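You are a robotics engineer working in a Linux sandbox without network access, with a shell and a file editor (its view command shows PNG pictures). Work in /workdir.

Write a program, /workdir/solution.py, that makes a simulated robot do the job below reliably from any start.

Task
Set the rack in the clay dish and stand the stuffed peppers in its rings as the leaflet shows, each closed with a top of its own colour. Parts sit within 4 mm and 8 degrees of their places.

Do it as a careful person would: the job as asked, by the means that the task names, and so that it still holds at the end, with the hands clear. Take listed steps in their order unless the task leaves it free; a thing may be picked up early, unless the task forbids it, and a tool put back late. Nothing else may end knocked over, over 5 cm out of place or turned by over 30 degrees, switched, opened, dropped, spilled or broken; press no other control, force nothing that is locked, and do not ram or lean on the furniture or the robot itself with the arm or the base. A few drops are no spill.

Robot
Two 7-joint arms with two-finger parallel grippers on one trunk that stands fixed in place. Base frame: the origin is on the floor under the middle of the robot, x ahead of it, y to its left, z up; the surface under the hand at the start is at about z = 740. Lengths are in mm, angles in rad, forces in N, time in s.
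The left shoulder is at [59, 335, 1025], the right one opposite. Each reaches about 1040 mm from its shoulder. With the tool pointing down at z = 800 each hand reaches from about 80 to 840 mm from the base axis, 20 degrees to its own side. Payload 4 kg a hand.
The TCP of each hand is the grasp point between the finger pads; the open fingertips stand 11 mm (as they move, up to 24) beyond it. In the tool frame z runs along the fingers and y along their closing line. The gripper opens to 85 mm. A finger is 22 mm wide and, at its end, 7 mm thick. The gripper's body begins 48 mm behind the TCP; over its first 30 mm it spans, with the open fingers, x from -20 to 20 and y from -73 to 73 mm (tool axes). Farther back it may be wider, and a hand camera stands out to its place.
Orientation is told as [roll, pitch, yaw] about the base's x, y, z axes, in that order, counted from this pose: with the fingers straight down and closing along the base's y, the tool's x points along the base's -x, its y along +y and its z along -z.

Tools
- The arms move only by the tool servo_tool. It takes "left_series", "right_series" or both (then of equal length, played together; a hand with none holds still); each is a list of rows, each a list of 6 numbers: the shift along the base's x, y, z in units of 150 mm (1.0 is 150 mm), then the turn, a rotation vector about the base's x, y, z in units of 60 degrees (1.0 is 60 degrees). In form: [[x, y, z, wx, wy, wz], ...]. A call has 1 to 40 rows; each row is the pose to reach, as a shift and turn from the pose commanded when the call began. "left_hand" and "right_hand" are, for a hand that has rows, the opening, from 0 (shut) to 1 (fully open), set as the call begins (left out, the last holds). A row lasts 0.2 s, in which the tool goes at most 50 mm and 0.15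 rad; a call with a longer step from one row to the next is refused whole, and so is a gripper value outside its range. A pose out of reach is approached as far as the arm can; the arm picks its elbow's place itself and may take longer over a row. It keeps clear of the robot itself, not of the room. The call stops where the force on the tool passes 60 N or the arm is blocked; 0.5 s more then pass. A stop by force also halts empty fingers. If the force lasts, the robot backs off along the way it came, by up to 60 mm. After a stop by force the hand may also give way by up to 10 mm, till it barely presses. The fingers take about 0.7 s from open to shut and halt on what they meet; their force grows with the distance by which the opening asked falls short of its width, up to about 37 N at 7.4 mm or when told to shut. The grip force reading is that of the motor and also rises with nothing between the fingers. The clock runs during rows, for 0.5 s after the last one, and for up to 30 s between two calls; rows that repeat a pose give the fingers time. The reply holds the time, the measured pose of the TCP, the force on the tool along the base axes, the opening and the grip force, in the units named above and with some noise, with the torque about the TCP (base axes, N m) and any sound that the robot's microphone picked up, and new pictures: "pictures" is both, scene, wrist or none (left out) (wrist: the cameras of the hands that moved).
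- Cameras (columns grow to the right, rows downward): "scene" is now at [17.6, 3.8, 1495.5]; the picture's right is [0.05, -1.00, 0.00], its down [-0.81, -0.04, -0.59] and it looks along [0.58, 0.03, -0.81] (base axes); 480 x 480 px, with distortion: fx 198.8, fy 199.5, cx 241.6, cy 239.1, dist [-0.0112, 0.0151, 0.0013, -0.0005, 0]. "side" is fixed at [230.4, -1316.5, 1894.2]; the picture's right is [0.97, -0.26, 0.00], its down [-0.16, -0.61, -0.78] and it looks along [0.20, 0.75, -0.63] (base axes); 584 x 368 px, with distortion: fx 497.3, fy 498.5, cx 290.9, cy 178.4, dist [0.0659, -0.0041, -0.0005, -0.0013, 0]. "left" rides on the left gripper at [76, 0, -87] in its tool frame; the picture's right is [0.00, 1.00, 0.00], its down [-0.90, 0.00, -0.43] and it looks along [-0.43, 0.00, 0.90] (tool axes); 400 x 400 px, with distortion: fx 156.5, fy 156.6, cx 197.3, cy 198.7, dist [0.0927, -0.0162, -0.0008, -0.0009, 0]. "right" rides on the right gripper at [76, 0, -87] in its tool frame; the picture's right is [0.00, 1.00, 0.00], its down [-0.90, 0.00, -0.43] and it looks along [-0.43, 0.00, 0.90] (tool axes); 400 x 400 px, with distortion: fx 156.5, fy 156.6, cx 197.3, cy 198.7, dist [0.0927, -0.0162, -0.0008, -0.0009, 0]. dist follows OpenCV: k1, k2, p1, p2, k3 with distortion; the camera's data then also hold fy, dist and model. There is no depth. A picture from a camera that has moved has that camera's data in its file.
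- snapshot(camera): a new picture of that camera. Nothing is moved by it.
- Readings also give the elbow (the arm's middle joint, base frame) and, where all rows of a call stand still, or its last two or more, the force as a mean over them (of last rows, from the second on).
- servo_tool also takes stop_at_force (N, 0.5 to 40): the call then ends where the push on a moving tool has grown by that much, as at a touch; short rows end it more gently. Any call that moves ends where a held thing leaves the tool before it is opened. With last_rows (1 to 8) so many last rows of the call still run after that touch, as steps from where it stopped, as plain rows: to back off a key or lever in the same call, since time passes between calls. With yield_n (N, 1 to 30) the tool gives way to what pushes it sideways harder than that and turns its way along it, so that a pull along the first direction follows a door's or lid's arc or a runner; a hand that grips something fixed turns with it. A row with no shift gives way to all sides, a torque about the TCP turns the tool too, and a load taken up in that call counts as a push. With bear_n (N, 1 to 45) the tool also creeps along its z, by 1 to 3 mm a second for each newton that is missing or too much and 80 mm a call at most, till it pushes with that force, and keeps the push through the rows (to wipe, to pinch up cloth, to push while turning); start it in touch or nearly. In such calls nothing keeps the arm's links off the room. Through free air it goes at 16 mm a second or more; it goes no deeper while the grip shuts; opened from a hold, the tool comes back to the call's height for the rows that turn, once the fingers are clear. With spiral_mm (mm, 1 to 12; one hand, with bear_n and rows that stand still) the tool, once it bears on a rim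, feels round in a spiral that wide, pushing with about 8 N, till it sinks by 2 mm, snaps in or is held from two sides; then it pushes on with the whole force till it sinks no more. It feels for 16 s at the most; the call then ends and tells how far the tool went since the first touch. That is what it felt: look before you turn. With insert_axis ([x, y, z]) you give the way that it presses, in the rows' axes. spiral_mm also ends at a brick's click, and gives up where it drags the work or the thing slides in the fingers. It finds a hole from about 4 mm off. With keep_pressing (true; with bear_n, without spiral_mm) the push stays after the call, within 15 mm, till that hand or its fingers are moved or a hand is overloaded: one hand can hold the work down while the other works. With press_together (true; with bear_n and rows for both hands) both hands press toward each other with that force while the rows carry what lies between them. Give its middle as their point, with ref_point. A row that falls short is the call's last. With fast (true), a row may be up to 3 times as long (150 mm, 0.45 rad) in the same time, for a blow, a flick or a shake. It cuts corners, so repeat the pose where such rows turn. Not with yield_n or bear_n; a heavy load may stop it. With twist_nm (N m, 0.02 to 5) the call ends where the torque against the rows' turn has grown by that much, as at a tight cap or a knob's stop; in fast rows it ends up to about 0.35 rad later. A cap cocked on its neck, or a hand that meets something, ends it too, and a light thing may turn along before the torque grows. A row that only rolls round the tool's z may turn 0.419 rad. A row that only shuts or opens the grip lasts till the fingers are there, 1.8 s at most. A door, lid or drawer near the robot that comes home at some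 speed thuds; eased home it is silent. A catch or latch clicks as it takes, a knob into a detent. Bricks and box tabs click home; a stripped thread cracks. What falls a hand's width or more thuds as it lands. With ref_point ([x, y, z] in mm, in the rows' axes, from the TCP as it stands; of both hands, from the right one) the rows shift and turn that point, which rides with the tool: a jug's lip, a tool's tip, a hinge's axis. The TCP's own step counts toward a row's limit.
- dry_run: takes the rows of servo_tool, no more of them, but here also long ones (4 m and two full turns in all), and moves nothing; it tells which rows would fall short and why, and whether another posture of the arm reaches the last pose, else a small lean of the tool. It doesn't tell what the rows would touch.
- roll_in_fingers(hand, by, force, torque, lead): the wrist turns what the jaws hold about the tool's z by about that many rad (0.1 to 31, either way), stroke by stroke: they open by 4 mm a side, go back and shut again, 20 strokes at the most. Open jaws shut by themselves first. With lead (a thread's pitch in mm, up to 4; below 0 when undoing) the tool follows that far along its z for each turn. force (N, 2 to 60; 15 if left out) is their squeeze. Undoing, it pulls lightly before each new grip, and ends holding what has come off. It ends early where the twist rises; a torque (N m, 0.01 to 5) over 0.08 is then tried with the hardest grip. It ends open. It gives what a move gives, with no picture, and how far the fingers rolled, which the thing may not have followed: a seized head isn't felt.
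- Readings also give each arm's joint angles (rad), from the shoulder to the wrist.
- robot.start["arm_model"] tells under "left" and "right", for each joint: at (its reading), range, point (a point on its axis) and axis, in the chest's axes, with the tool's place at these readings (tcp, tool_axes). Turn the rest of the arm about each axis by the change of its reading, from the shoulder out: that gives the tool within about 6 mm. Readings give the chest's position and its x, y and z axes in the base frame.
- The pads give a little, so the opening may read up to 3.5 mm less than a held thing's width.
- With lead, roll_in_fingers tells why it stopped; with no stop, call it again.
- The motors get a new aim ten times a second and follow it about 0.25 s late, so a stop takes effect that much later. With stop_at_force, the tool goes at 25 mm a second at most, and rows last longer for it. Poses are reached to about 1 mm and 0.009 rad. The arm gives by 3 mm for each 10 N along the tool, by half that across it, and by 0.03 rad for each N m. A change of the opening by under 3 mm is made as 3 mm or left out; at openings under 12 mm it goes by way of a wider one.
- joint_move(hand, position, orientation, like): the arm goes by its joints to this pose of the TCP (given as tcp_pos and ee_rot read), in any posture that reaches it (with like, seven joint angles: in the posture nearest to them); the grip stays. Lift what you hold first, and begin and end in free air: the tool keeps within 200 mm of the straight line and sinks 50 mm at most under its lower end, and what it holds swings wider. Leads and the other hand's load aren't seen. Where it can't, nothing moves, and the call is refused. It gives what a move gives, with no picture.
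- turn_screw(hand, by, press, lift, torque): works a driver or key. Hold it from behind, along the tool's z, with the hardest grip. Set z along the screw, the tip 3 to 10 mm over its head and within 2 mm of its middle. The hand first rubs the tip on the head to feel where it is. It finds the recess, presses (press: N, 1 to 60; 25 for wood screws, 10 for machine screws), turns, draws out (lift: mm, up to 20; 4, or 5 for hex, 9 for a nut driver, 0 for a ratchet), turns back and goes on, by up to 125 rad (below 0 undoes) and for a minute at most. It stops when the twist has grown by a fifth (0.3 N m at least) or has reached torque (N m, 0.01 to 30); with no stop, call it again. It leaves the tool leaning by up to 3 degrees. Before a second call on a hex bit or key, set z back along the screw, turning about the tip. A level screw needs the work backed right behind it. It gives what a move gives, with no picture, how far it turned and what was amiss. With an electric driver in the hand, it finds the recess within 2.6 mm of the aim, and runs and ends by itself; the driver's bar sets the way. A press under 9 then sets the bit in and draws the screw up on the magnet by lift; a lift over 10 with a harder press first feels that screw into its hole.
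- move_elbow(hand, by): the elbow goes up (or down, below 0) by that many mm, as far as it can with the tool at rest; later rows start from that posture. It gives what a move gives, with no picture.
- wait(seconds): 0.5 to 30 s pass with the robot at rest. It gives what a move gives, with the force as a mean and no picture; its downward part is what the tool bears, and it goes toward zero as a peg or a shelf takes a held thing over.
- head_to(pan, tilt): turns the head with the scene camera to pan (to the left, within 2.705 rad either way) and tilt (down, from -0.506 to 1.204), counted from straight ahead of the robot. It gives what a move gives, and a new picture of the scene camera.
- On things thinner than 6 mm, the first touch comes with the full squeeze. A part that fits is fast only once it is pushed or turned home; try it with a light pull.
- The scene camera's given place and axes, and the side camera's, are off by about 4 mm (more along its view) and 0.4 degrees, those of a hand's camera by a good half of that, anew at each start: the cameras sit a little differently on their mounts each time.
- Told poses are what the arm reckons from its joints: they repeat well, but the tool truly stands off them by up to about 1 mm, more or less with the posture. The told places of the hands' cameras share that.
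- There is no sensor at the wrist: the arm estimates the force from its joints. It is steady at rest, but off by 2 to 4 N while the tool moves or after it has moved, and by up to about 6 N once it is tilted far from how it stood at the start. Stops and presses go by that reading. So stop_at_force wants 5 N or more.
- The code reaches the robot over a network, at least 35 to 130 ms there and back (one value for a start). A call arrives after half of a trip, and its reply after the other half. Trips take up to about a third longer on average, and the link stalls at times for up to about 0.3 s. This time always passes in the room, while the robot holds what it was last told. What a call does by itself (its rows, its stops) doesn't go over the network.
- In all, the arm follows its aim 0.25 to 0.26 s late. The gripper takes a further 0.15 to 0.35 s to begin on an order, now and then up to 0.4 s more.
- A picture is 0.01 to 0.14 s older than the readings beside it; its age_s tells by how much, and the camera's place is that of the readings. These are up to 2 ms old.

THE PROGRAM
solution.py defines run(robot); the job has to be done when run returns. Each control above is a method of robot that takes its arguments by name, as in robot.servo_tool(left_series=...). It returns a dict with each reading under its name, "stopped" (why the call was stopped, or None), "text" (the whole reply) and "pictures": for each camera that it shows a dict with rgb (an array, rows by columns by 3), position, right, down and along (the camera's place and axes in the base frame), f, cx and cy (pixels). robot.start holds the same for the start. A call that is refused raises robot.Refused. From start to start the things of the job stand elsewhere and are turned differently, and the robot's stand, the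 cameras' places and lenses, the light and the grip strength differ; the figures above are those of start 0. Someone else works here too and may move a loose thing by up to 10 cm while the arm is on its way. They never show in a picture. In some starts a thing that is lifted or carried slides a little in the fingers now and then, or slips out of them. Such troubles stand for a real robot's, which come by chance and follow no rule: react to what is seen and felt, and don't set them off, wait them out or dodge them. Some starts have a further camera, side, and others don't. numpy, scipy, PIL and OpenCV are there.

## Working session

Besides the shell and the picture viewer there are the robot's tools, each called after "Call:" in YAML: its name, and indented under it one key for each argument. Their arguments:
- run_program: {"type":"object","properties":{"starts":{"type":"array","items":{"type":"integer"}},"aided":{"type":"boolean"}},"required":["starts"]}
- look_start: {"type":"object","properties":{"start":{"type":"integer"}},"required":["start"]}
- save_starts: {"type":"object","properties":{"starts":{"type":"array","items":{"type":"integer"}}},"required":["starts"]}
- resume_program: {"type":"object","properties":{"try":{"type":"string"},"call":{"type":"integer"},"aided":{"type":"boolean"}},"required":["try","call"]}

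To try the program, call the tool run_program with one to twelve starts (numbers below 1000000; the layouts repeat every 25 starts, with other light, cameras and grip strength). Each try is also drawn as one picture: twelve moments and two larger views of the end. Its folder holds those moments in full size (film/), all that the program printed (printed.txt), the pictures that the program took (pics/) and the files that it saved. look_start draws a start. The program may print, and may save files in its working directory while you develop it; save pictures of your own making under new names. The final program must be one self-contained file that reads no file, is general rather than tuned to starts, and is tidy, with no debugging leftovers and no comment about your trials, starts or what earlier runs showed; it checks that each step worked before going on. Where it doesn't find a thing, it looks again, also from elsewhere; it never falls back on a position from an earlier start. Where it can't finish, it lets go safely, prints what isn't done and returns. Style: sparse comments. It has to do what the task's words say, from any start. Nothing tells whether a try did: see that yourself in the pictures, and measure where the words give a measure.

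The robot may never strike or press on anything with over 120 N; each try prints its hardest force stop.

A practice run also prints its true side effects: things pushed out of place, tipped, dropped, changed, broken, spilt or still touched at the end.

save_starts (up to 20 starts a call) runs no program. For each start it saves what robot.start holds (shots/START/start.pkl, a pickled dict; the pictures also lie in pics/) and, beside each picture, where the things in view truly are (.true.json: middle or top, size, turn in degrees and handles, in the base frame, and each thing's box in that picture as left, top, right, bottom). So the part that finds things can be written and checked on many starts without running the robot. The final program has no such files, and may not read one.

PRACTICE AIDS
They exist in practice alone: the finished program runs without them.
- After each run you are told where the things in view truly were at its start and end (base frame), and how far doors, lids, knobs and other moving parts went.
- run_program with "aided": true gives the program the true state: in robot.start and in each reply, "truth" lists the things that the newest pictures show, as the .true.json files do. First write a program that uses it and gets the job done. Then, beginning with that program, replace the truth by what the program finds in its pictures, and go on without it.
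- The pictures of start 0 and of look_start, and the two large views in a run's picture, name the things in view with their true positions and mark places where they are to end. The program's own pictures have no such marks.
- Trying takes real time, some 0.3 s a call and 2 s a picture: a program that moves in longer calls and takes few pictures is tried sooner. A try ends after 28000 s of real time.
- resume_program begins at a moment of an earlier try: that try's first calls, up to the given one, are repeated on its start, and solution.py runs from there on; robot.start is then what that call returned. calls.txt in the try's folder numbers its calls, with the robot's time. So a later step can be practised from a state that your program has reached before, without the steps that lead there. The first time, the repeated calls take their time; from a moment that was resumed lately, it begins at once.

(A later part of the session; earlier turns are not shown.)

```bash
cd /workdir && ls && wc -l src/*.py && cat mk.sh
```

```text
__pycache__
base.py
calib.pkl
calib_fit.py
data.py
dev.py
ed.py
ev.py
final.py
flips.pkl
flips.py
geo.py
mk.sh
mont.py
p1_old.py
pics
rl.py
rl2.py
rl3.py
runs
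shots
solution.py
src
src_bak1
start0
t_flip.py
t_survey.py
tl.py
zdev.py
  101 src/a_head.py
   91 src/b_shapes.py
  134 src/c1_view.py
  262 src/c2_round.py
   63 src/c3_big.py
  213 src/c4_scene.py
  116 src/d_arm.py
  154 src/e_plan.py
  350 src/f_job.py
 1484 total
#!/bin/bash
cd /workdir; cat src/[a-f]*.py > final.py
if [ "$1" = final ]; then cp final.py solution.py; else cat final.py zdev.py | sed "s/^DROP=0\./DROP=${1:-0.}/;s/^RESUME=''/RESUME='$3'/;s/^FLIP_N=0/FLIP_N=${2:-0}/" > solution.py; fi; python -m py_compile solution.py; wc -l solution.py
```

```bash
cd /workdir && cat src/a_head.py src/b_shapes.py src/c1_view.py
```

```text
"""Sets the wire rack in the clay dish, stands the stuffed peppers in its rings and closes them with their tops.

Lengths are in mm, angles in rad. A pose is a 4 x 4 matrix in the base frame.
"""
import itertools
from collections import Counter, namedtuple
from functools import partial
from operator import itemgetter

import cv2
import numpy as np
from scipy.ndimage import map_coordinates
from scipy.optimize import least_squares
from scipy.spatial.transform import Rotation

first = itemgetter(0)

UP = np.array([0., 0., 1.])
FLIP = np.diag([1., -1., -1., 1.])
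TABLE, BOARD = 740., 752.

# The leaflet leans back from about this line on the table.
LEAFLET_X = 860.

# The leaflet's pattern: colour and bearing of the ring from the rack's handles (None: the middle ring).
PATTERN = [('yellow', None), ('red', 0), ('red', 180), ('green', 60), ('green', 120), ('green', 240), ('green', 300)]


# ---------------------------------------------------------------- geometry

def pose(at=(0, 0, 0), turn=(0, 0, 0)):
    T = np.eye(4)
    T[:3, :3] = cv2.Rodrigues(np.array(turn, float))[0]
    T[:3, 3] = at
    return T


def yawed(angle):
    return pose(turn=(0, 0, angle))


def pitched(angle):
    return pose(turn=(0, angle, 0))


def raised(T, height):
    return pose((0, 0, height)) @ T


def apply(T, points):
    return np.asarray(points, float) @ T[:3, :3].T + T[:3, 3]


def inv(T):
    return np.linalg.inv(T)


def norm(v):
    return np.linalg.norm(v, axis=-1)


def unit(v):
    return v / (norm(v)[..., None] + 1e-12)


def wrap(angle):
    return (angle + np.pi) % (2 * np.pi) - np.pi


def heading(v):
    return np.arctan2(v[1], v[0])


def tilt(T):
    return np.arccos(np.clip(T[2, 2], -1, 1))


def axis_pose(at, axis):
    """The pose with its z along the axis and its y level."""
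    return pose(at) @ yawed(heading(axis)) @ pitched(np.arccos(np.clip(axis[2], -1, 1)))


def circle(radius, z, count, at=(0, 0)):
    a = np.arange(count) * 2 * np.pi / count
    return np.stack([at[0] + radius * np.cos(a), at[1] + radius * np.sin(a), np.full(count, float(z))], 1)


def line(a, b, step):
    a, b = np.array(a, float), np.array(b, float)
    return np.linspace(a, b, int(norm(b - a) / step) + 2)


def rounded_box(half_x, half_y, radius, z, step):
    """Points round a rectangle with rounded corners, anticlockwise."""
    arcs = []
    for k, (sx, sy) in enumerate([(1, 1), (-1, 1), (-1, -1), (1, -1)]):
        a = (k + np.linspace(0, 1, 6)) * np.pi / 2
        arcs.append(np.stack([sx * (half_x - radius) + radius * np.cos(a),
                              sy * (half_y - radius) + radius * np.sin(a), np.full(6, float(z))], 1))
    return np.vstack([part for k in range(4) for part in (arcs[k], line(arcs[k][-1], arcs[(k + 1) % 4][0], step)[1:-1])])


# ---------------------------------------------------------------- shapes, each with its origin in the middle of its foot

def lathe(profile, count=36):
    return np.vstack([circle(radius, z, count) for radius, z in profile])


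PEPPER = [(14.5, 0), (17.4, 4), (18.7, 12), (20.1, 21), (22.4, 35), (23.6, 45), (23.5, 51), (22.6, 56.5), (20.6, 60)]
DISC = [(19.3, 6), (20, 7.3), (18.5, 10.5), (15.5, 13), (9, 15)]
PLUG = [(14.5, 0), (15.5, 5)]
CALYX = [(8.3, 15), (7.6, 16.5), (4.5, 20)]
STEM = [(4.3, 19), (4.7, 34.5), (4.3, 35.5)]
TOP_SEAT = 54.
DISH_FLOOR = 7.
RING_HEIGHT, RING_PITCH, RING_RADIUS = 24., 68.4, 25.


def ring_place(bearing):
    if bearing is None:
        return np.zeros(3)
    return RING_PITCH * np.array([np.cos(np.radians(bearing)), np.sin(np.radians(bearing)), 0])


LOOPS = [circle(RING_RADIUS, RING_HEIGHT, 30, ring_place(bearing)) for _, bearing in PATTERN]
LOOPS.append(rounded_box(107, 94.9, 20, RING_HEIGHT, 6))
WIRES = np.vstack(LOOPS)
WIRE_WAYS = np.vstack([unit(np.roll(loop, -1, 0) - np.roll(loop, 1, 0)) for loop in LOOPS])


def rack_hull():
    parts = [WIRES]
    for sx, sy in itertools.product((-1, 1), repeat=2):
        parts.append(line((75 * sx, 96 * sy, 0), (75 * sx, 96 * sy, RING_HEIGHT), 7))
        parts.append(line((109 * sx, 30 * sy, RING_HEIGHT), (109 * sx, 30 * sy, 69), 5))
    for sx, (dx, dz, _) in itertools.product((-1, 1), circle(7.5, 0, 8)):
        parts.append(line((109 * sx + dx, -27, 69 + dz), (109 * sx + dx, 27, 69 + dz), 6))
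    return np.vstack(parts)


def dish_hull():
    parts = [rounded_box(118 - inset, 106 - inset, 20, z, 6) for inset in (0, 6) for z in (0, 14, 28, 40)]
    return np.vstack(parts + [line((x, -33, 40), (x, 33, 40), 6) for x in (-132, -125, 125, 132)])


HULLS = {'pepper': lathe(PEPPER + [(14, 58)], 24), 'top': lathe(PLUG + DISC + STEM, 16), 'rack': rack_hull(), 'dish': dish_hull()}
MIDDLES = {'pepper': 32., 'top': 10., 'rack': RING_HEIGHT, 'dish': 30.}


class Thing:
    def __init__(self, kind, colour, T):
        self.kind, self.colour, self.T = kind, colour, T

    def __str__(self):
        return f'{self.colour} {self.kind}'

    @property
    def middle(self):
        return apply(self.T, (0, 0, MIDDLES[self.kind]))

    @property
    def hull(self):
        return apply(self.T, HULLS[self.kind])


def fingertip(opening):
    """How far the fingertips stand beyond the TCP."""
    return np.sqrt(57.15 ** 2 - (opening / 2 - 5.4) ** 2) - 32.4


def hand_boxes(opening):
    """The hand as boxes in the tool frame, mirrored in y: rows of low and high x, y and z."""
    t, h = fingertip(opening), opening / 2
    return np.array([[-10, 10, h, h + 6.5, t - 38, t], [-8, 8, h, h + 14, t - 38, t - 7],
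                     [-15, 15, h, h + 26, t - 50, t - 37], [-18, 18, h / 2, min(h + 44, 77), t - 66, t - 46],
                     [-20, 20, 0, 60 + h * .4, -95, -48], [-57, 45, 0, 45, -320, -84],
                     [62, 101, 0, 23, -120, -84]]).reshape(-1, 3, 2)


def hand_corners(opening):
    corners = np.array([c for box in hand_boxes(opening) for c in itertools.product(*box)])
    return np.vstack([corners, corners * (1, -1, 1)])


def hand_gap(T, opening, points):
    """The least distance from the hand at pose T to the points."""
    local = apply(inv(T), points)
    local[:, 1] = abs(local[:, 1])
    boxes = hand_boxes(opening)
    outside = np.maximum(boxes[None, :, :, 0] - local[:, None], local[:, None] - boxes[None, :, :, 1]).clip(0)
    return np.sqrt((outside ** 2).sum(2).min(initial=1e4))


# ---------------------------------------------------------------- cameras

# A hand camera's nominal pose in the tool frame; its columns are the picture's right, down and along.
MOUNT = pose((75.8, 0, -87)) @ pitched(np.radians(-25.5)) @ yawed(np.pi / 2)

# Edges of the fully open gripper against the background, in the tool frame; the background is on their right.
OUTLINE = np.array([
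    [8.85, 47.99, 10.95, 8.85, 42.34, 10.95], [7.96, 42.62, 10.95, -4.95, 42.58, 10.96],
    [-10.37, 42.62, 9.48, -10.38, 42.58, -23.47], [7.84, 55.59, -21.05, 7.84, 55.42, .81],
    [13.27, 47.03, -28.55, 13.27, 33.83, -43.46], [10.43, 14.09, -48.31, 10.42, 7.82, -48.33],
    [10.43, 6.3, -48.75, 10.43, .33, -50.31], [8.37, 19.54, -51.31, 8.37, 16.76, -49.98],
    [8.62, 24.05, -56., 8.62, 22.68, -54.24], [7.68, 66.53, -33.4, 7.68, 60.77, -31.23],
    [10.43, 16.42, -52.47, 10.43, 15.16, -49.9]]).reshape(-1, 2, 3)


def project(lens, T, points):
    """Pixels of the points in a camera at pose T; those out of its sight land far outside the picture."""
    local = (np.asarray(points, float) - T[:3, 3]) @ T[:3, :3]
    depth = np.maximum(local[..., 2], 1.)
    x, y = local[..., 0] / depth, local[..., 1] / depth
    k1, k2, p1, p2, k3 = lens.get('dist', np.zeros(5))
    r = np.minimum(x * x + y * y, 3.5)
    gain = 1 + r * (k1 + r * (k2 + r * k3))
    u = x * gain + 2 * p1 * np.clip(x * y, -2, 2) + p2 * (r + 2 * np.minimum(x * x, r))
    v = y * gain + 2 * p2 * np.clip(x * y, -2, 2) + p1 * (r + 2 * np.minimum(y * y, r))
    return np.stack([u * lens['f'] + lens['cx'], v * lens.get('fy', lens['f']) + lens['cy']], -1).clip(-5e3, 5e3)


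def sample(image, pixels):
    flat = np.asarray(pixels, np.float32).reshape(-1, pixels.shape[-2], 2)
    values = cv2.remap(image, flat, None, cv2.INTER_LINEAR, borderMode=cv2.BORDER_CONSTANT)
    return values.reshape(pixels.shape[:-1] + image.shape[2:])


def right_of(tangent):
    return unit(np.stack([-tangent[..., 1], tangent[..., 0]], -1))


def peak(response, steps):
    """Place and height of each row's peak."""
    best = response.argmax(1).clip(3, len(steps) - 4)
    near = response[np.arange(len(best))[:, None], best[:, None] + np.arange(-3, 4)]
    weight = (near - .7 * near[:, 3:4]).clip(0) + 1e-9
    return steps[best] + (steps[1] - steps[0]) * (weight @ np.arange(-3, 4)) / weight.sum(1), near[:, 3]


def calibrate(pictures):
    """How a hand camera truly sits relative to its told pose, from the outline of the open fingers."""
    edges = np.vstack([OUTLINE, OUTLINE[:, ::-1] * (1, -1, 1)])
    points = np.linspace(edges[:, 0], edges[:, 1], 6, axis=1).reshape(-1, 3)
    ahead = points + .01 * np.repeat(edges[:, 1] - edges[:, 0], 6, 0)
    greys = [cv2.GaussianBlur(p['rgb'].mean(2).astype(np.float32), (0, 0), .7) for p in pictures]

    def mount(x):
        return pose(MOUNT[:3, 3] + x[:3], x[3:6] / 1000) @ pose(-MOUNT[:3, 3]) @ MOUNT

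    x = np.zeros(7)
    for window in (12, 6, 3, 3):
        pixels = project(pictures[0], mount(x), points)
        normals = right_of(project(pictures[0], mount(x), ahead) - pixels)
        steps = np.arange(-window, window + .01, .25)
        rays = pixels[:, None] + steps[:, None] * normals[:, None]
        found = []
        for grey in greys:
            dark = sample(grey, rays - 2.5 * normals[:, None]) < 2 * np.median(grey[-40:-10, 180:220]) + 25
            rise = sample(grey, rays + .5 * normals[:, None]) - sample(grey, rays - .5 * normals[:, None])
            found.append(peak(rise * dark, steps))
        shift, strength = np.stack(found, 1)

        def misfit(x):
            off = ((project(pictures[0], mount(x), points) - pixels) * normals).sum(1) + x[6] - shift
            return np.r_[off[strength > 12] * 10 / window, x / (5, 5, 5, 8, 8, 8, 1)]

        x = least_squares(misfit, x, loss='cauchy').x
    return inv(MOUNT) @ mount(x)


COLOURS = ('red', 'green', 'yellow')


def ramp(value, low, high):
    return np.clip((value - low) / (high - low), 0, 1)


def colour_maps(rgb):
    """How surely each pixel shows a colour in any shade, and each of COLOURS as vividly as a pepper does."""
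    r, g, b = np.moveaxis(rgb + 3, -1, 0)
    red = ramp((g + 1.5 * abs(g - b)) / r, .7, .52)
    green = ramp(g / r, .98, 1.1) * ramp(b / g, .85, .72) * ramp(g, 18, 30)
    yellow = ramp((g - b) / r, .33, .46) * ramp(g / r - .25 * ramp(r, 200, 245), .92, .8) * ramp(r, 40, 70)
    olive = ramp(g / r, .82, 1.) * ramp(b / g, .85, .7) * ramp(r, 230, 190)
    stalk = ramp(b / g, .36, .46) * ramp(b / g, .8, .66) * ramp(g / r, .92, 1.04)
    sunlit = ramp(r, 238, 250) * ramp(g, 225, 245) * ramp((g - b) / r, .02, .4)
    hue = (g - b) / np.maximum(r - b, 1)
    clay = ramp(hue, .39, .32) * ramp(hue, .08, .15) * ramp(b / r, .85, .72)
    flesh = ramp(hue, .58, .7) * ramp(b / g, .88, .82) * ramp(b / g, .45, .55) * ramp(g / r, 1.08, 1.02)
    vivid = [red * ramp(b / r, .56, .42), green * ramp(b / g, .6, .47), yellow * ramp(hue, .48, .55)]
    maps = dict(red=red, green=green, yellow=np.maximum(yellow, sunlit), olive=olive, stalk=stalk, flesh=flesh, clay=clay)
    return maps, np.stack(vivid, -1)


def paint(canvas, pixels, value, corner=0):
    cv2.fillConvexPoly(canvas, np.round((cv2.convexHull(np.float32(pixels)) - corner) * 8).astype(np.int32), value, shift=3)


class View:
    """A hand camera's picture, without the pixels that the hand hides."""

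    def __init__(self, picture, correction, opening):
        self.lens = picture
        self.T = np.eye(4)
        self.T[:3] = np.array([picture[key] for key in ('right', 'down', 'along', 'position')]).T
        self.T = self.T @ correction
        self.eye = self.T[:3, 3]
        self.rgb = cv2.GaussianBlur(picture['rgb'].astype(np.float32), (0, 0), .6)
        self.maps, self.vivid = colour_maps(self.rgb)
        self.steel = (self.rgb[..., 2] + 4) / (self.rgb[..., 0] + 8)
        self.glare = self.rgb[..., :2].min(2) > 235
        self.clear = np.pad(np.ones(np.subtract(self.rgb.shape[:2], 4), np.float32), 2)
        for box, mirror in itertools.product(hand_boxes(opening + 1)[:5], (1, -1)):
            corners = np.array(list(itertools.product(*box))) * (1.1, mirror, 1)
            paint(self.clear, project(picture, MOUNT @ correction, corners), 0)

    def project(self, points):
        return project(self.lens, self.T, points)

    def pixel_size(self, point):
        return max((point - self.eye) @ self.T[:3, 2], 30) / self.lens['f']

    def shows(self, thing):
        """The part of the thing that lies in the picture and clear of the hand."""
        return sample(self.clear, self.project(thing.hull[::5])).mean()
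```

```bash
cd /workdir && cat src/c2_round.py src/c3_big.py
```

```text
# ---------------------------------------------------------------- peppers and tops

STALK, BARE, FLESH = 4, 5, 6
SURE = .62
PARTS = {'body': lathe(PEPPER), 'plug': lathe(PLUG, 16), 'disc': lathe(DISC), 'calyx': lathe(CALYX, 16), 'stem': lathe(STEM, 16),
         'dish': np.vstack([rounded_box(118 - inset, 106 - inset, 20, z, 300) for inset, z in ((2, 2.7), (0, 6), (0, 35.5), (1.2, 38.3))])}


def parts(view, thing):
    """The convex parts of a thing from back to front: name, label and points."""
    if thing.kind == 'dish':
        return [('dish', BARE, apply(thing.T, PARTS['dish']))]
    eye = apply(inv(thing.T), view.eye)
    label = COLOURS.index(thing.colour) + 1
    if thing.kind == 'top':
        order = [('plug', BARE if eye[2] > 10 else FLESH), ('disc', label), ('calyx', STALK), ('stem', STALK)][::1 if eye[2] > 10 else -1]
        return [(name, mark, apply(thing.T, PARTS[name])) for name, mark in order]
    found = [('body', label, apply(thing.T, PARTS['body']))]
    if eye[2] - 60 > .35 * norm(eye[:2]):
        mouth = circle(19.1, 59.5, 36)
        mouth[(mouth[:, :2] * (eye - mouth)[:, :2]).sum(1) < 0, 2] = 56.
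        found.append(('mouth', BARE, apply(thing.T, mouth)))
    return found


def blinds(kind):
    """The dish's wall or the rack's grips in small convex pieces, which may hide a pepper or a top."""
    if kind == 'rack':
        return [np.array(list(itertools.product((x - 7, x + 7), (-26, 26), (62, 76))), float) for x in (-109, 109)]
    rings = [rounded_box(118 - inset, 106 - inset, 20, z, 40) for inset, z in ((0, 0), (0, 40), (6, 40))]
    return [np.vstack([ring[[k - 1, k]] for ring in rings]) for k in range(len(rings[0]))]


BLINDS = {kind: blinds(kind) for kind in ('dish', 'rack')}


def draw(view, things):
    """Label and distance pictures of the things."""
    pieces = []
    for thing in things:
        if thing.kind in BLINDS:
            pieces += [(norm(points.mean(0) - view.eye), BARE, points) for points in (apply(thing.T, b) for b in BLINDS[thing.kind])]
        elif view.shows(thing) > 0:
            pieces += [(norm(thing.middle - view.eye), label, points) for _, label, points in parts(view, thing)]
    labels, depth = np.zeros(view.clear.shape, np.uint8), np.full(view.clear.shape, 1e4, np.float32)
    for distance, label, points in sorted(pieces, key=first, reverse=True):
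        pixels = view.project(points)
        if abs(pixels).max() < 900:
            paint(labels, pixels, label)
            paint(depth, pixels, float(distance))
    return labels, depth


def grown(mask, size):
    return cv2.dilate(mask.astype(np.uint8), cv2.getStructuringElement(cv2.MORPH_ELLIPSE, (2 * size + 1,) * 2)) > 0


class Sight:
    """A view together with the things already known to be in it."""

    def __init__(self, view, known):
        self.view = view
        labels, depth = draw(view, known)
        self.depth = cv2.erode(depth, np.ones((3, 3))) * view.clear
        self.free = np.stack([~grown((labels == k + 1) | (labels == STALK), 2) for k in range(len(COLOURS))], -1).astype(np.float32)
        self.spare = view.vivid * self.free

    def overlap(self, thing, any_shade):
        """Areas in mm2: where the thing should show its colours, where it does, and colour that spills round it."""
        view, size = self.view, self.view.pixel_size(thing.middle)
        corner = np.round(view.project(thing.middle) - 75 / size).clip(0).astype(int)
        box = tuple(slice(corner[k], corner[k] + int(150 / size)) for k in (1, 0))
        seen = self.depth[box] > norm(thing.middle - view.eye)
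        if not seen.any():
            return np.zeros(3)
        labels = np.zeros(seen.shape, np.uint8)
        for _, label, points in parts(view, thing):
            paint(labels, view.project(points), label, np.float32(corner))
        own = COLOURS.index(thing.colour)
        due = met = 0
        skin = view.maps[thing.colour][box] if any_shade else view.vivid[box][..., own]
        for label, shown in ((own + 1, skin), (STALK, view.maps['olive'][box]), (FLESH, view.maps['flesh'][box])):
            core = cv2.blur(np.float32(labels == label), (5, 5)) ** 2 * (labels == label) * seen * ~view.glare[box]
            core *= .4 if label == FLESH else 1
            due, met = due + core.sum(), met + (core * cv2.dilate(shown, np.ones((3, 3)))).sum()
        around = grown(labels > 0, int(8 / size) + 1) & ~grown((labels > 0) & (labels != BARE), 1) & seen
        return np.array([due, met, self.spare[box][around, own].sum()]) * size ** 2

    def scan(self, points, normals, reach, margin):
        """Steps in pixels across the points, the pixels there, and whether nothing hides them."""
        steps = np.arange(-round(2 * reach) - margin, round(2 * reach) + margin + 1) / 2
        rays = self.view.project(points)[:, None] + steps[:, None] * normals[:, None]
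        return steps, rays, sample(self.depth, rays) > norm(points - self.view.eye)[:, None] - 15

    def borders(self, points, normals, colour, reach):
        """Where the colour ends, across each point of an outline."""
        steps, rays, seen = self.scan(points, normals, reach, 6)
        rgb, shade = sample(self.view.rgb, rays), sample(self.view.maps[colour], rays)
        light = rgb.sum(2) + 60
        tint = rgb / light[..., None]
        contrast = .4 * norm(rgb[:, 8:-4] - rgb[:, 4:-8]) / light[:, 6:-6] + norm(tint[:, 8:-4] - tint[:, 4:-8])
        inside = np.max([shade[:, k:k - 12] for k in (0, 2, 4)], 0)
        step = (inside - (shade[:, 10:-2] + shade[:, 12:]) / 2).clip(0)
        response = contrast * step * (seen[:, 2:-10] & seen[:, 10:-2]) * np.exp(-.5 * (steps[6:-6] / reach) ** 2)
        offset, strength = peak(response, steps[6:-6])
        keep = seen[:, len(steps) // 2]
        return points[keep], normals[keep], offset[keep], ramp(strength[keep], .008, .04)

    def wires(self, points, normals, reach, size):
        """Where a grey wire runs, across each point."""
        side = int(2 * (2.5 / size + 1.5))
        steps, rays, seen = self.scan(points, normals, reach, side)
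        steel = cv2.blur(sample(self.view.steel, rays), (side // 2 | 1, 1))
        ridge = steel[:, side:-side] - np.maximum(steel[:, :-2 * side], steel[:, 2 * side:])
        response = ridge * (seen[:, :-2 * side] & seen[:, 2 * side:]) * np.exp(-.5 * (steps[side:-side] / reach) ** 2)
        offset, strength = peak(response, steps[side:-side])
        keep = seen[:, len(steps) // 2]
        return points[keep], normals[keep], offset[keep], ramp(strength[keep], .005, .035)

    def edges(self, thing, window):
        """Points of the thing's edges, their directions across in the picture, the offsets found and their weights."""
        view, size = self.view, self.view.pixel_size(thing.middle)
        reach = window / size + 2
        if thing.kind == 'rack':
            points = apply(thing.T, WIRES)
            along = view.project(apply(thing.T, WIRES + WIRE_WAYS)) - view.project(points)
            return self.wires(points, right_of(along), reach, size)
        found, pieces = [(np.empty((0, 3)), np.empty((0, 2)), [], [])], parts(view, thing)
        for k, (name, label, solid) in enumerate(pieces):
            points, normals = outline(view, solid, {'calyx': 16, 'stem': 20, 'dish': 120}.get(name, 36))
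            local, beyond = abs(apply(inv(thing.T), points)), view.project(points) + normals
            keep = local[:, 1] > 38 if name == 'dish' else np.full(len(points), name != 'plug' or label == FLESH)
            if name in ('body', 'disc'):
                keep &= sample(self.free, beyond)[:, label - 1] > .5
            for j, (_, mark, other) in enumerate(pieces):
                if j > k and mark != BARE or j < k and mark == label:
                    keep &= depth_in(view.project(other), beyond) < -.5
            if label == FLESH:
                keep &= depth_in(view.project(pieces[k - 1][2]), beyond) > 0
            if keep.any():
                found.append(self.borders(points[keep], normals[keep] * (-1 if name in ('mouth', 'plug') else 1),
                                          'stalk' if label == STALK else thing.colour, reach))
        return [np.concatenate(column) for column in zip(*found)]


def depth_in(shape, pixels):
    """How far inside the shape's convex hull each pixel lies."""
    hull = cv2.convexHull(np.float32(shape))
    return np.array([cv2.pointPolygonTest(hull, pixel.tolist(), True) for pixel in pixels])


def outline(view, points, count):
    """Evenly spaced points on the outline of a convex part, and their outward directions in the picture."""
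    pixels = view.project(points)
    order = cv2.convexHull(np.float32(pixels), returnPoints=False)[:, 0]
    order = np.r_[order, order[0]]
    run = np.r_[0, np.cumsum(norm(np.diff(pixels[order], axis=0)) + 1e-6)]
    at = (np.arange(count) + .5) * run[-1] / count
    chosen = np.stack([np.interp(at, run, points[order, k]) for k in range(3)], 1)
    ring = view.project(chosen)
    return chosen, -right_of(np.roll(ring, -1, 0) - np.roll(ring, 1, 0))


def fit(thing, sights, windows, spread):
    """Moves the thing onto the edges that the pictures show; returns the share of its outline that found one.

    spread tells how far off it may be: sideways, in height, in tilt and in turn about the upright.
    A seventh unknown takes up the blur and glare that shift all edges alike.
    """
    stiffness = 1 / np.array([*spread, .6])[[0, 0, 1, 2, 2, 3, 4]] ** 2
    moved, support = np.zeros(7), 0.
    for window in windows:
        middle, rows = thing.middle, []
        for sight in sights:
            points, normals, offset, weight = sight.edges(thing, window)
            pixels = sight.view.project(points)
            slope = np.stack([((sight.view.project(points + e) - pixels) * normals).sum(1) for e in np.eye(3)], 1)
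            size = 1 / (norm(slope) + 1e-6)
            rows.append(np.c_[unit(slope), np.cross(points - middle, unit(slope)), size, offset * size, weight,
                              np.hypot(.5, .45 * size)])
        rows = np.vstack(rows)
        if len(rows) < 6:
            return 0.
        J, (offset, weight, noise) = rows[:, :7], rows[:, 7:].T
        change = np.zeros(7)
        for scale in (window / 2, window / 4, window / 6):
            error = offset - J @ change
            W = weight / noise ** 2 / (1 + (error / np.maximum(scale, noise)) ** 2) / 4
            change = np.linalg.solve((J.T * W) @ J + np.diag(stiffness), (J.T * W) @ offset - stiffness * moved)
        moved[:6] += change[:6]
        thing.T = pose(middle + change[:3], change[3:6]) @ pose(-middle) @ thing.T
        support = np.mean(weight * (abs(offset - J @ change) < 2.2 * noise))
    return support


def likeness(thing, sights, any_shade=False):
    due, met, spill = np.sum([sight.overlap(thing, any_shade) for sight in sights], 0)
    return met / (due + spill + 30)


def attitudes(kind):
    """Directions in which a loose pepper or top may point."""
    leans = (.7, 1.45, 2.3) if kind == 'pepper' else (.7, 1.4, 2.1)
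    return [UP, -UP] + [apply(yawed(a) @ pitched(lean), UP) for lean in leans for a in np.arange(8) * np.pi / 4]


def explain(point, colour, kinds, sights):
    """The pepper or top that best explains a patch of colour at the point, and a mark for it."""
    best = (0., None)
    for kind in kinds:
        guesses = [Thing(kind, colour, axis_pose(point - axis * MIDDLES[kind], axis)) for axis in attitudes(kind)]
        marks = [likeness(guess, sights[:4]) for guess in guesses]
        trials = [(guesses[k], (20, 15, .5, 1), 0) for k in {0, *np.argsort(marks)[-4:]}]
        trials += [(Thing(kind, colour, pose((*point[:2], floor))), (20, .01, 1e-4, 1), .02) for floor in (TABLE, BOARD)]
        for guess, spread, bonus in trials if max(marks) > .25 else ():
            support = fit(guess, sights, (12, 8, 5, 3, 2), spread)
            sunk = max(TABLE - 5 - guess.hull[:, 2].min(), 0)
            best = max(best, (.6 * likeness(guess, sights) + .4 * support + bonus - sunk / 40, guess), key=first)
    return best


def search(views, known, colours, low, high, faintest):
    """Peppers and tops of these colours within a box, besides the known ones, each with a mark."""
    grid = np.stack(np.meshgrid(*[np.arange(a, b, 7.) for a, b in zip(low, high)], indexing='ij'), -1).reshape(-1, 1, 3)
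    pixels = [np.float32(view.project(grid)) for view in views]
    found, known = [], list(known)
    for colour in sorted(colours):
        untried, votes = np.ones(len(grid), bool), None
        for _ in range(25):
            if votes is None:
                sights = [Sight(view, known) for view in views]
                votes = vote(sights, pixels, grid, COLOURS.index(colour))
            point, strength = grid[np.argmax(votes * untried), 0], (votes * untried).max()
            if strength < faintest:
                break
            untried &= norm((grid[:, 0] - point) * (1, 1, .5)) > 22
            guess = Thing('top', colour, pose(point - MIDDLES['top'] * UP))
            near = sorted((s for s in sights if s.view.shows(guess) > .5), key=lambda s: norm(s.view.eye - point))
            mark, thing = explain(point, colour, ('pepper', 'top'), near[:6]) if len(near) > 1 else (0, None)
            if mark < strength / 2:
                mark, thing = strength / 2, guess
            if all(norm(thing.middle - other.middle) > 22 for other in known if other.colour in COLOURS):
                found.append((mark, thing))
                if mark > SURE:
                    known.append(thing)
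                    votes = None
    return found


def vote(sights, pixels, grid, channel):
    """How well the pictures agree that something of the colour, not yet known, is at each grid point."""
    total = count = 0
    for sight, at in zip(sights, pixels):
        view, rows = sight.view, at.reshape(-1, 2)
        blur = 7 * view.lens['f'] / (view.eye[2] - BOARD)
        spare, flesh = (cv2.GaussianBlur(cue * view.clear, (0, 0), blur) for cue in (sight.spare[..., channel], view.maps['flesh']))
        spare *= 1 + 3 * flesh
        seen = map_coordinates(sight.depth, rows.T[::-1], order=0) > norm(grid[:, 0] - view.eye)
        total, count = total + seen * np.sqrt(map_coordinates(spare, rows.T[::-1], order=0)), count + seen
    return total / (count + .7) * (count > 1)


# ---------------------------------------------------------------- dish and rack

CELL = 3.


def stencil(kind, yaw):
    """The dish or the rack from above: one layer for each cue, zero in sum."""
    def layer(shapes, width):
        canvas = np.zeros((121, 121), np.uint8)
        pixels = [np.round((apply(yawed(yaw), shape)[:, 1::-1] / CELL + 60) * 8).astype(np.int32) for shape in shapes]
        for shape in pixels:
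            if width:
                cv2.polylines(canvas, [shape], True, 255, width, cv2.LINE_AA, 3)
            else:
                cv2.fillConvexPoly(canvas, shape, 255, cv2.LINE_AA, 3)
        sharp = cv2.GaussianBlur(np.float32(canvas), (0, 0), .7)
        sharp -= cv2.GaussianBlur(sharp, (0, 0), 3 if width == 1 else 5)
        return sharp / abs(sharp).sum()

    if kind == 'dish':
        return [layer([rounded_box(118, 106, 20, 0, 300), rounded_box(132, 33, 2, 0, 300)], 0)]
    return [layer(LOOPS, 1), layer([line((x, -20, 0), (x, 20, 0), 100) for x in (-109, 109)], 4)]


def cues(kind, view):
    """What marks the dish or the rack in a picture, and how far above the foot."""
    if kind == 'dish':
        return [(view.maps['clay'], 40)]
    light = np.log(view.rgb.max(2) + 10)
    wire = cv2.morphologyEx(view.steel, cv2.MORPH_TOPHAT, np.ones((7, 7)))
    grip = ramp(cv2.morphologyEx(light, cv2.MORPH_BLACKHAT, np.ones((23, 23))), .2, .7) * ramp(view.steel, .55, .75)
    return [(ramp(wire, .02, .12), RING_HEIGHT), (.25 * grip, 69)]


def find_large(kind, views, known, low, high):
    """The dish or the rack with its foot within a box, and the share of its edges that the pictures show."""
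    xs, ys = (np.arange(a - 150, b + 150, CELL) for a, b in zip(low[:2], high[:2]))
    plane = np.stack(np.meshgrid(xs, ys, [0.], indexing='ij'), -1)[:, :, 0]
    layers = [cues(kind, view) for view in views]
    stencils = [(yaw, stencil(kind, yaw)) for yaw in np.radians(np.arange(0, 180, 3))]
    guesses = []
    for z in np.arange(low[2], high[2] + 1, 6 if kind == 'rack' else 12):
        flats = []
        for k, (_, height) in enumerate(layers[0]):
            pixels = [view.project(plane + (z + height) * UP) for view in views]
            weights = [sample(view.clear, at) * (300 / norm(plane + z * UP - view.eye)) ** 4 for view, at in zip(views, pixels)]
            total = sum(sample(layer[k][0], at) * weight for layer, at, weight in zip(layers, pixels, weights))
            flats.append(np.float32(total / (sum(weights) + .02)))
        for yaw, kernels in stencils:
            match = sum(cv2.filter2D(flat, -1, kernel) for flat, kernel in zip(flats, kernels))[50:-50, 50:-50]
            i, j = np.unravel_index(match.argmax(), match.shape)
            guesses.append((match[i, j], (xs[i + 50], ys[j + 50], z), yaw))
    sights, tried, best = [Sight(view, known) for view in views], [], (0., None)
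    for _, at, yaw in sorted(guesses, reverse=True):
        if len(tried) < 6 and all(norm(np.subtract(at, a)) > 10 or abs(wrap(2 * (yaw - b))) > .3 for a, b in tried):
            tried.append((at, yaw))
            thing = Thing(kind, 'clay' if kind == 'dish' else 'wire', pose(at) @ yawed(yaw))
            near = sorted((s for s in sights if s.view.shows(thing) > .4), key=lambda s: norm(s.view.eye - at))[:4]
            if near:
                best = max(best, (fit(thing, near, (10, 8, 6, 4, 3, 2), (15, 15, .15, .15)), thing), key=first)
    return best
```

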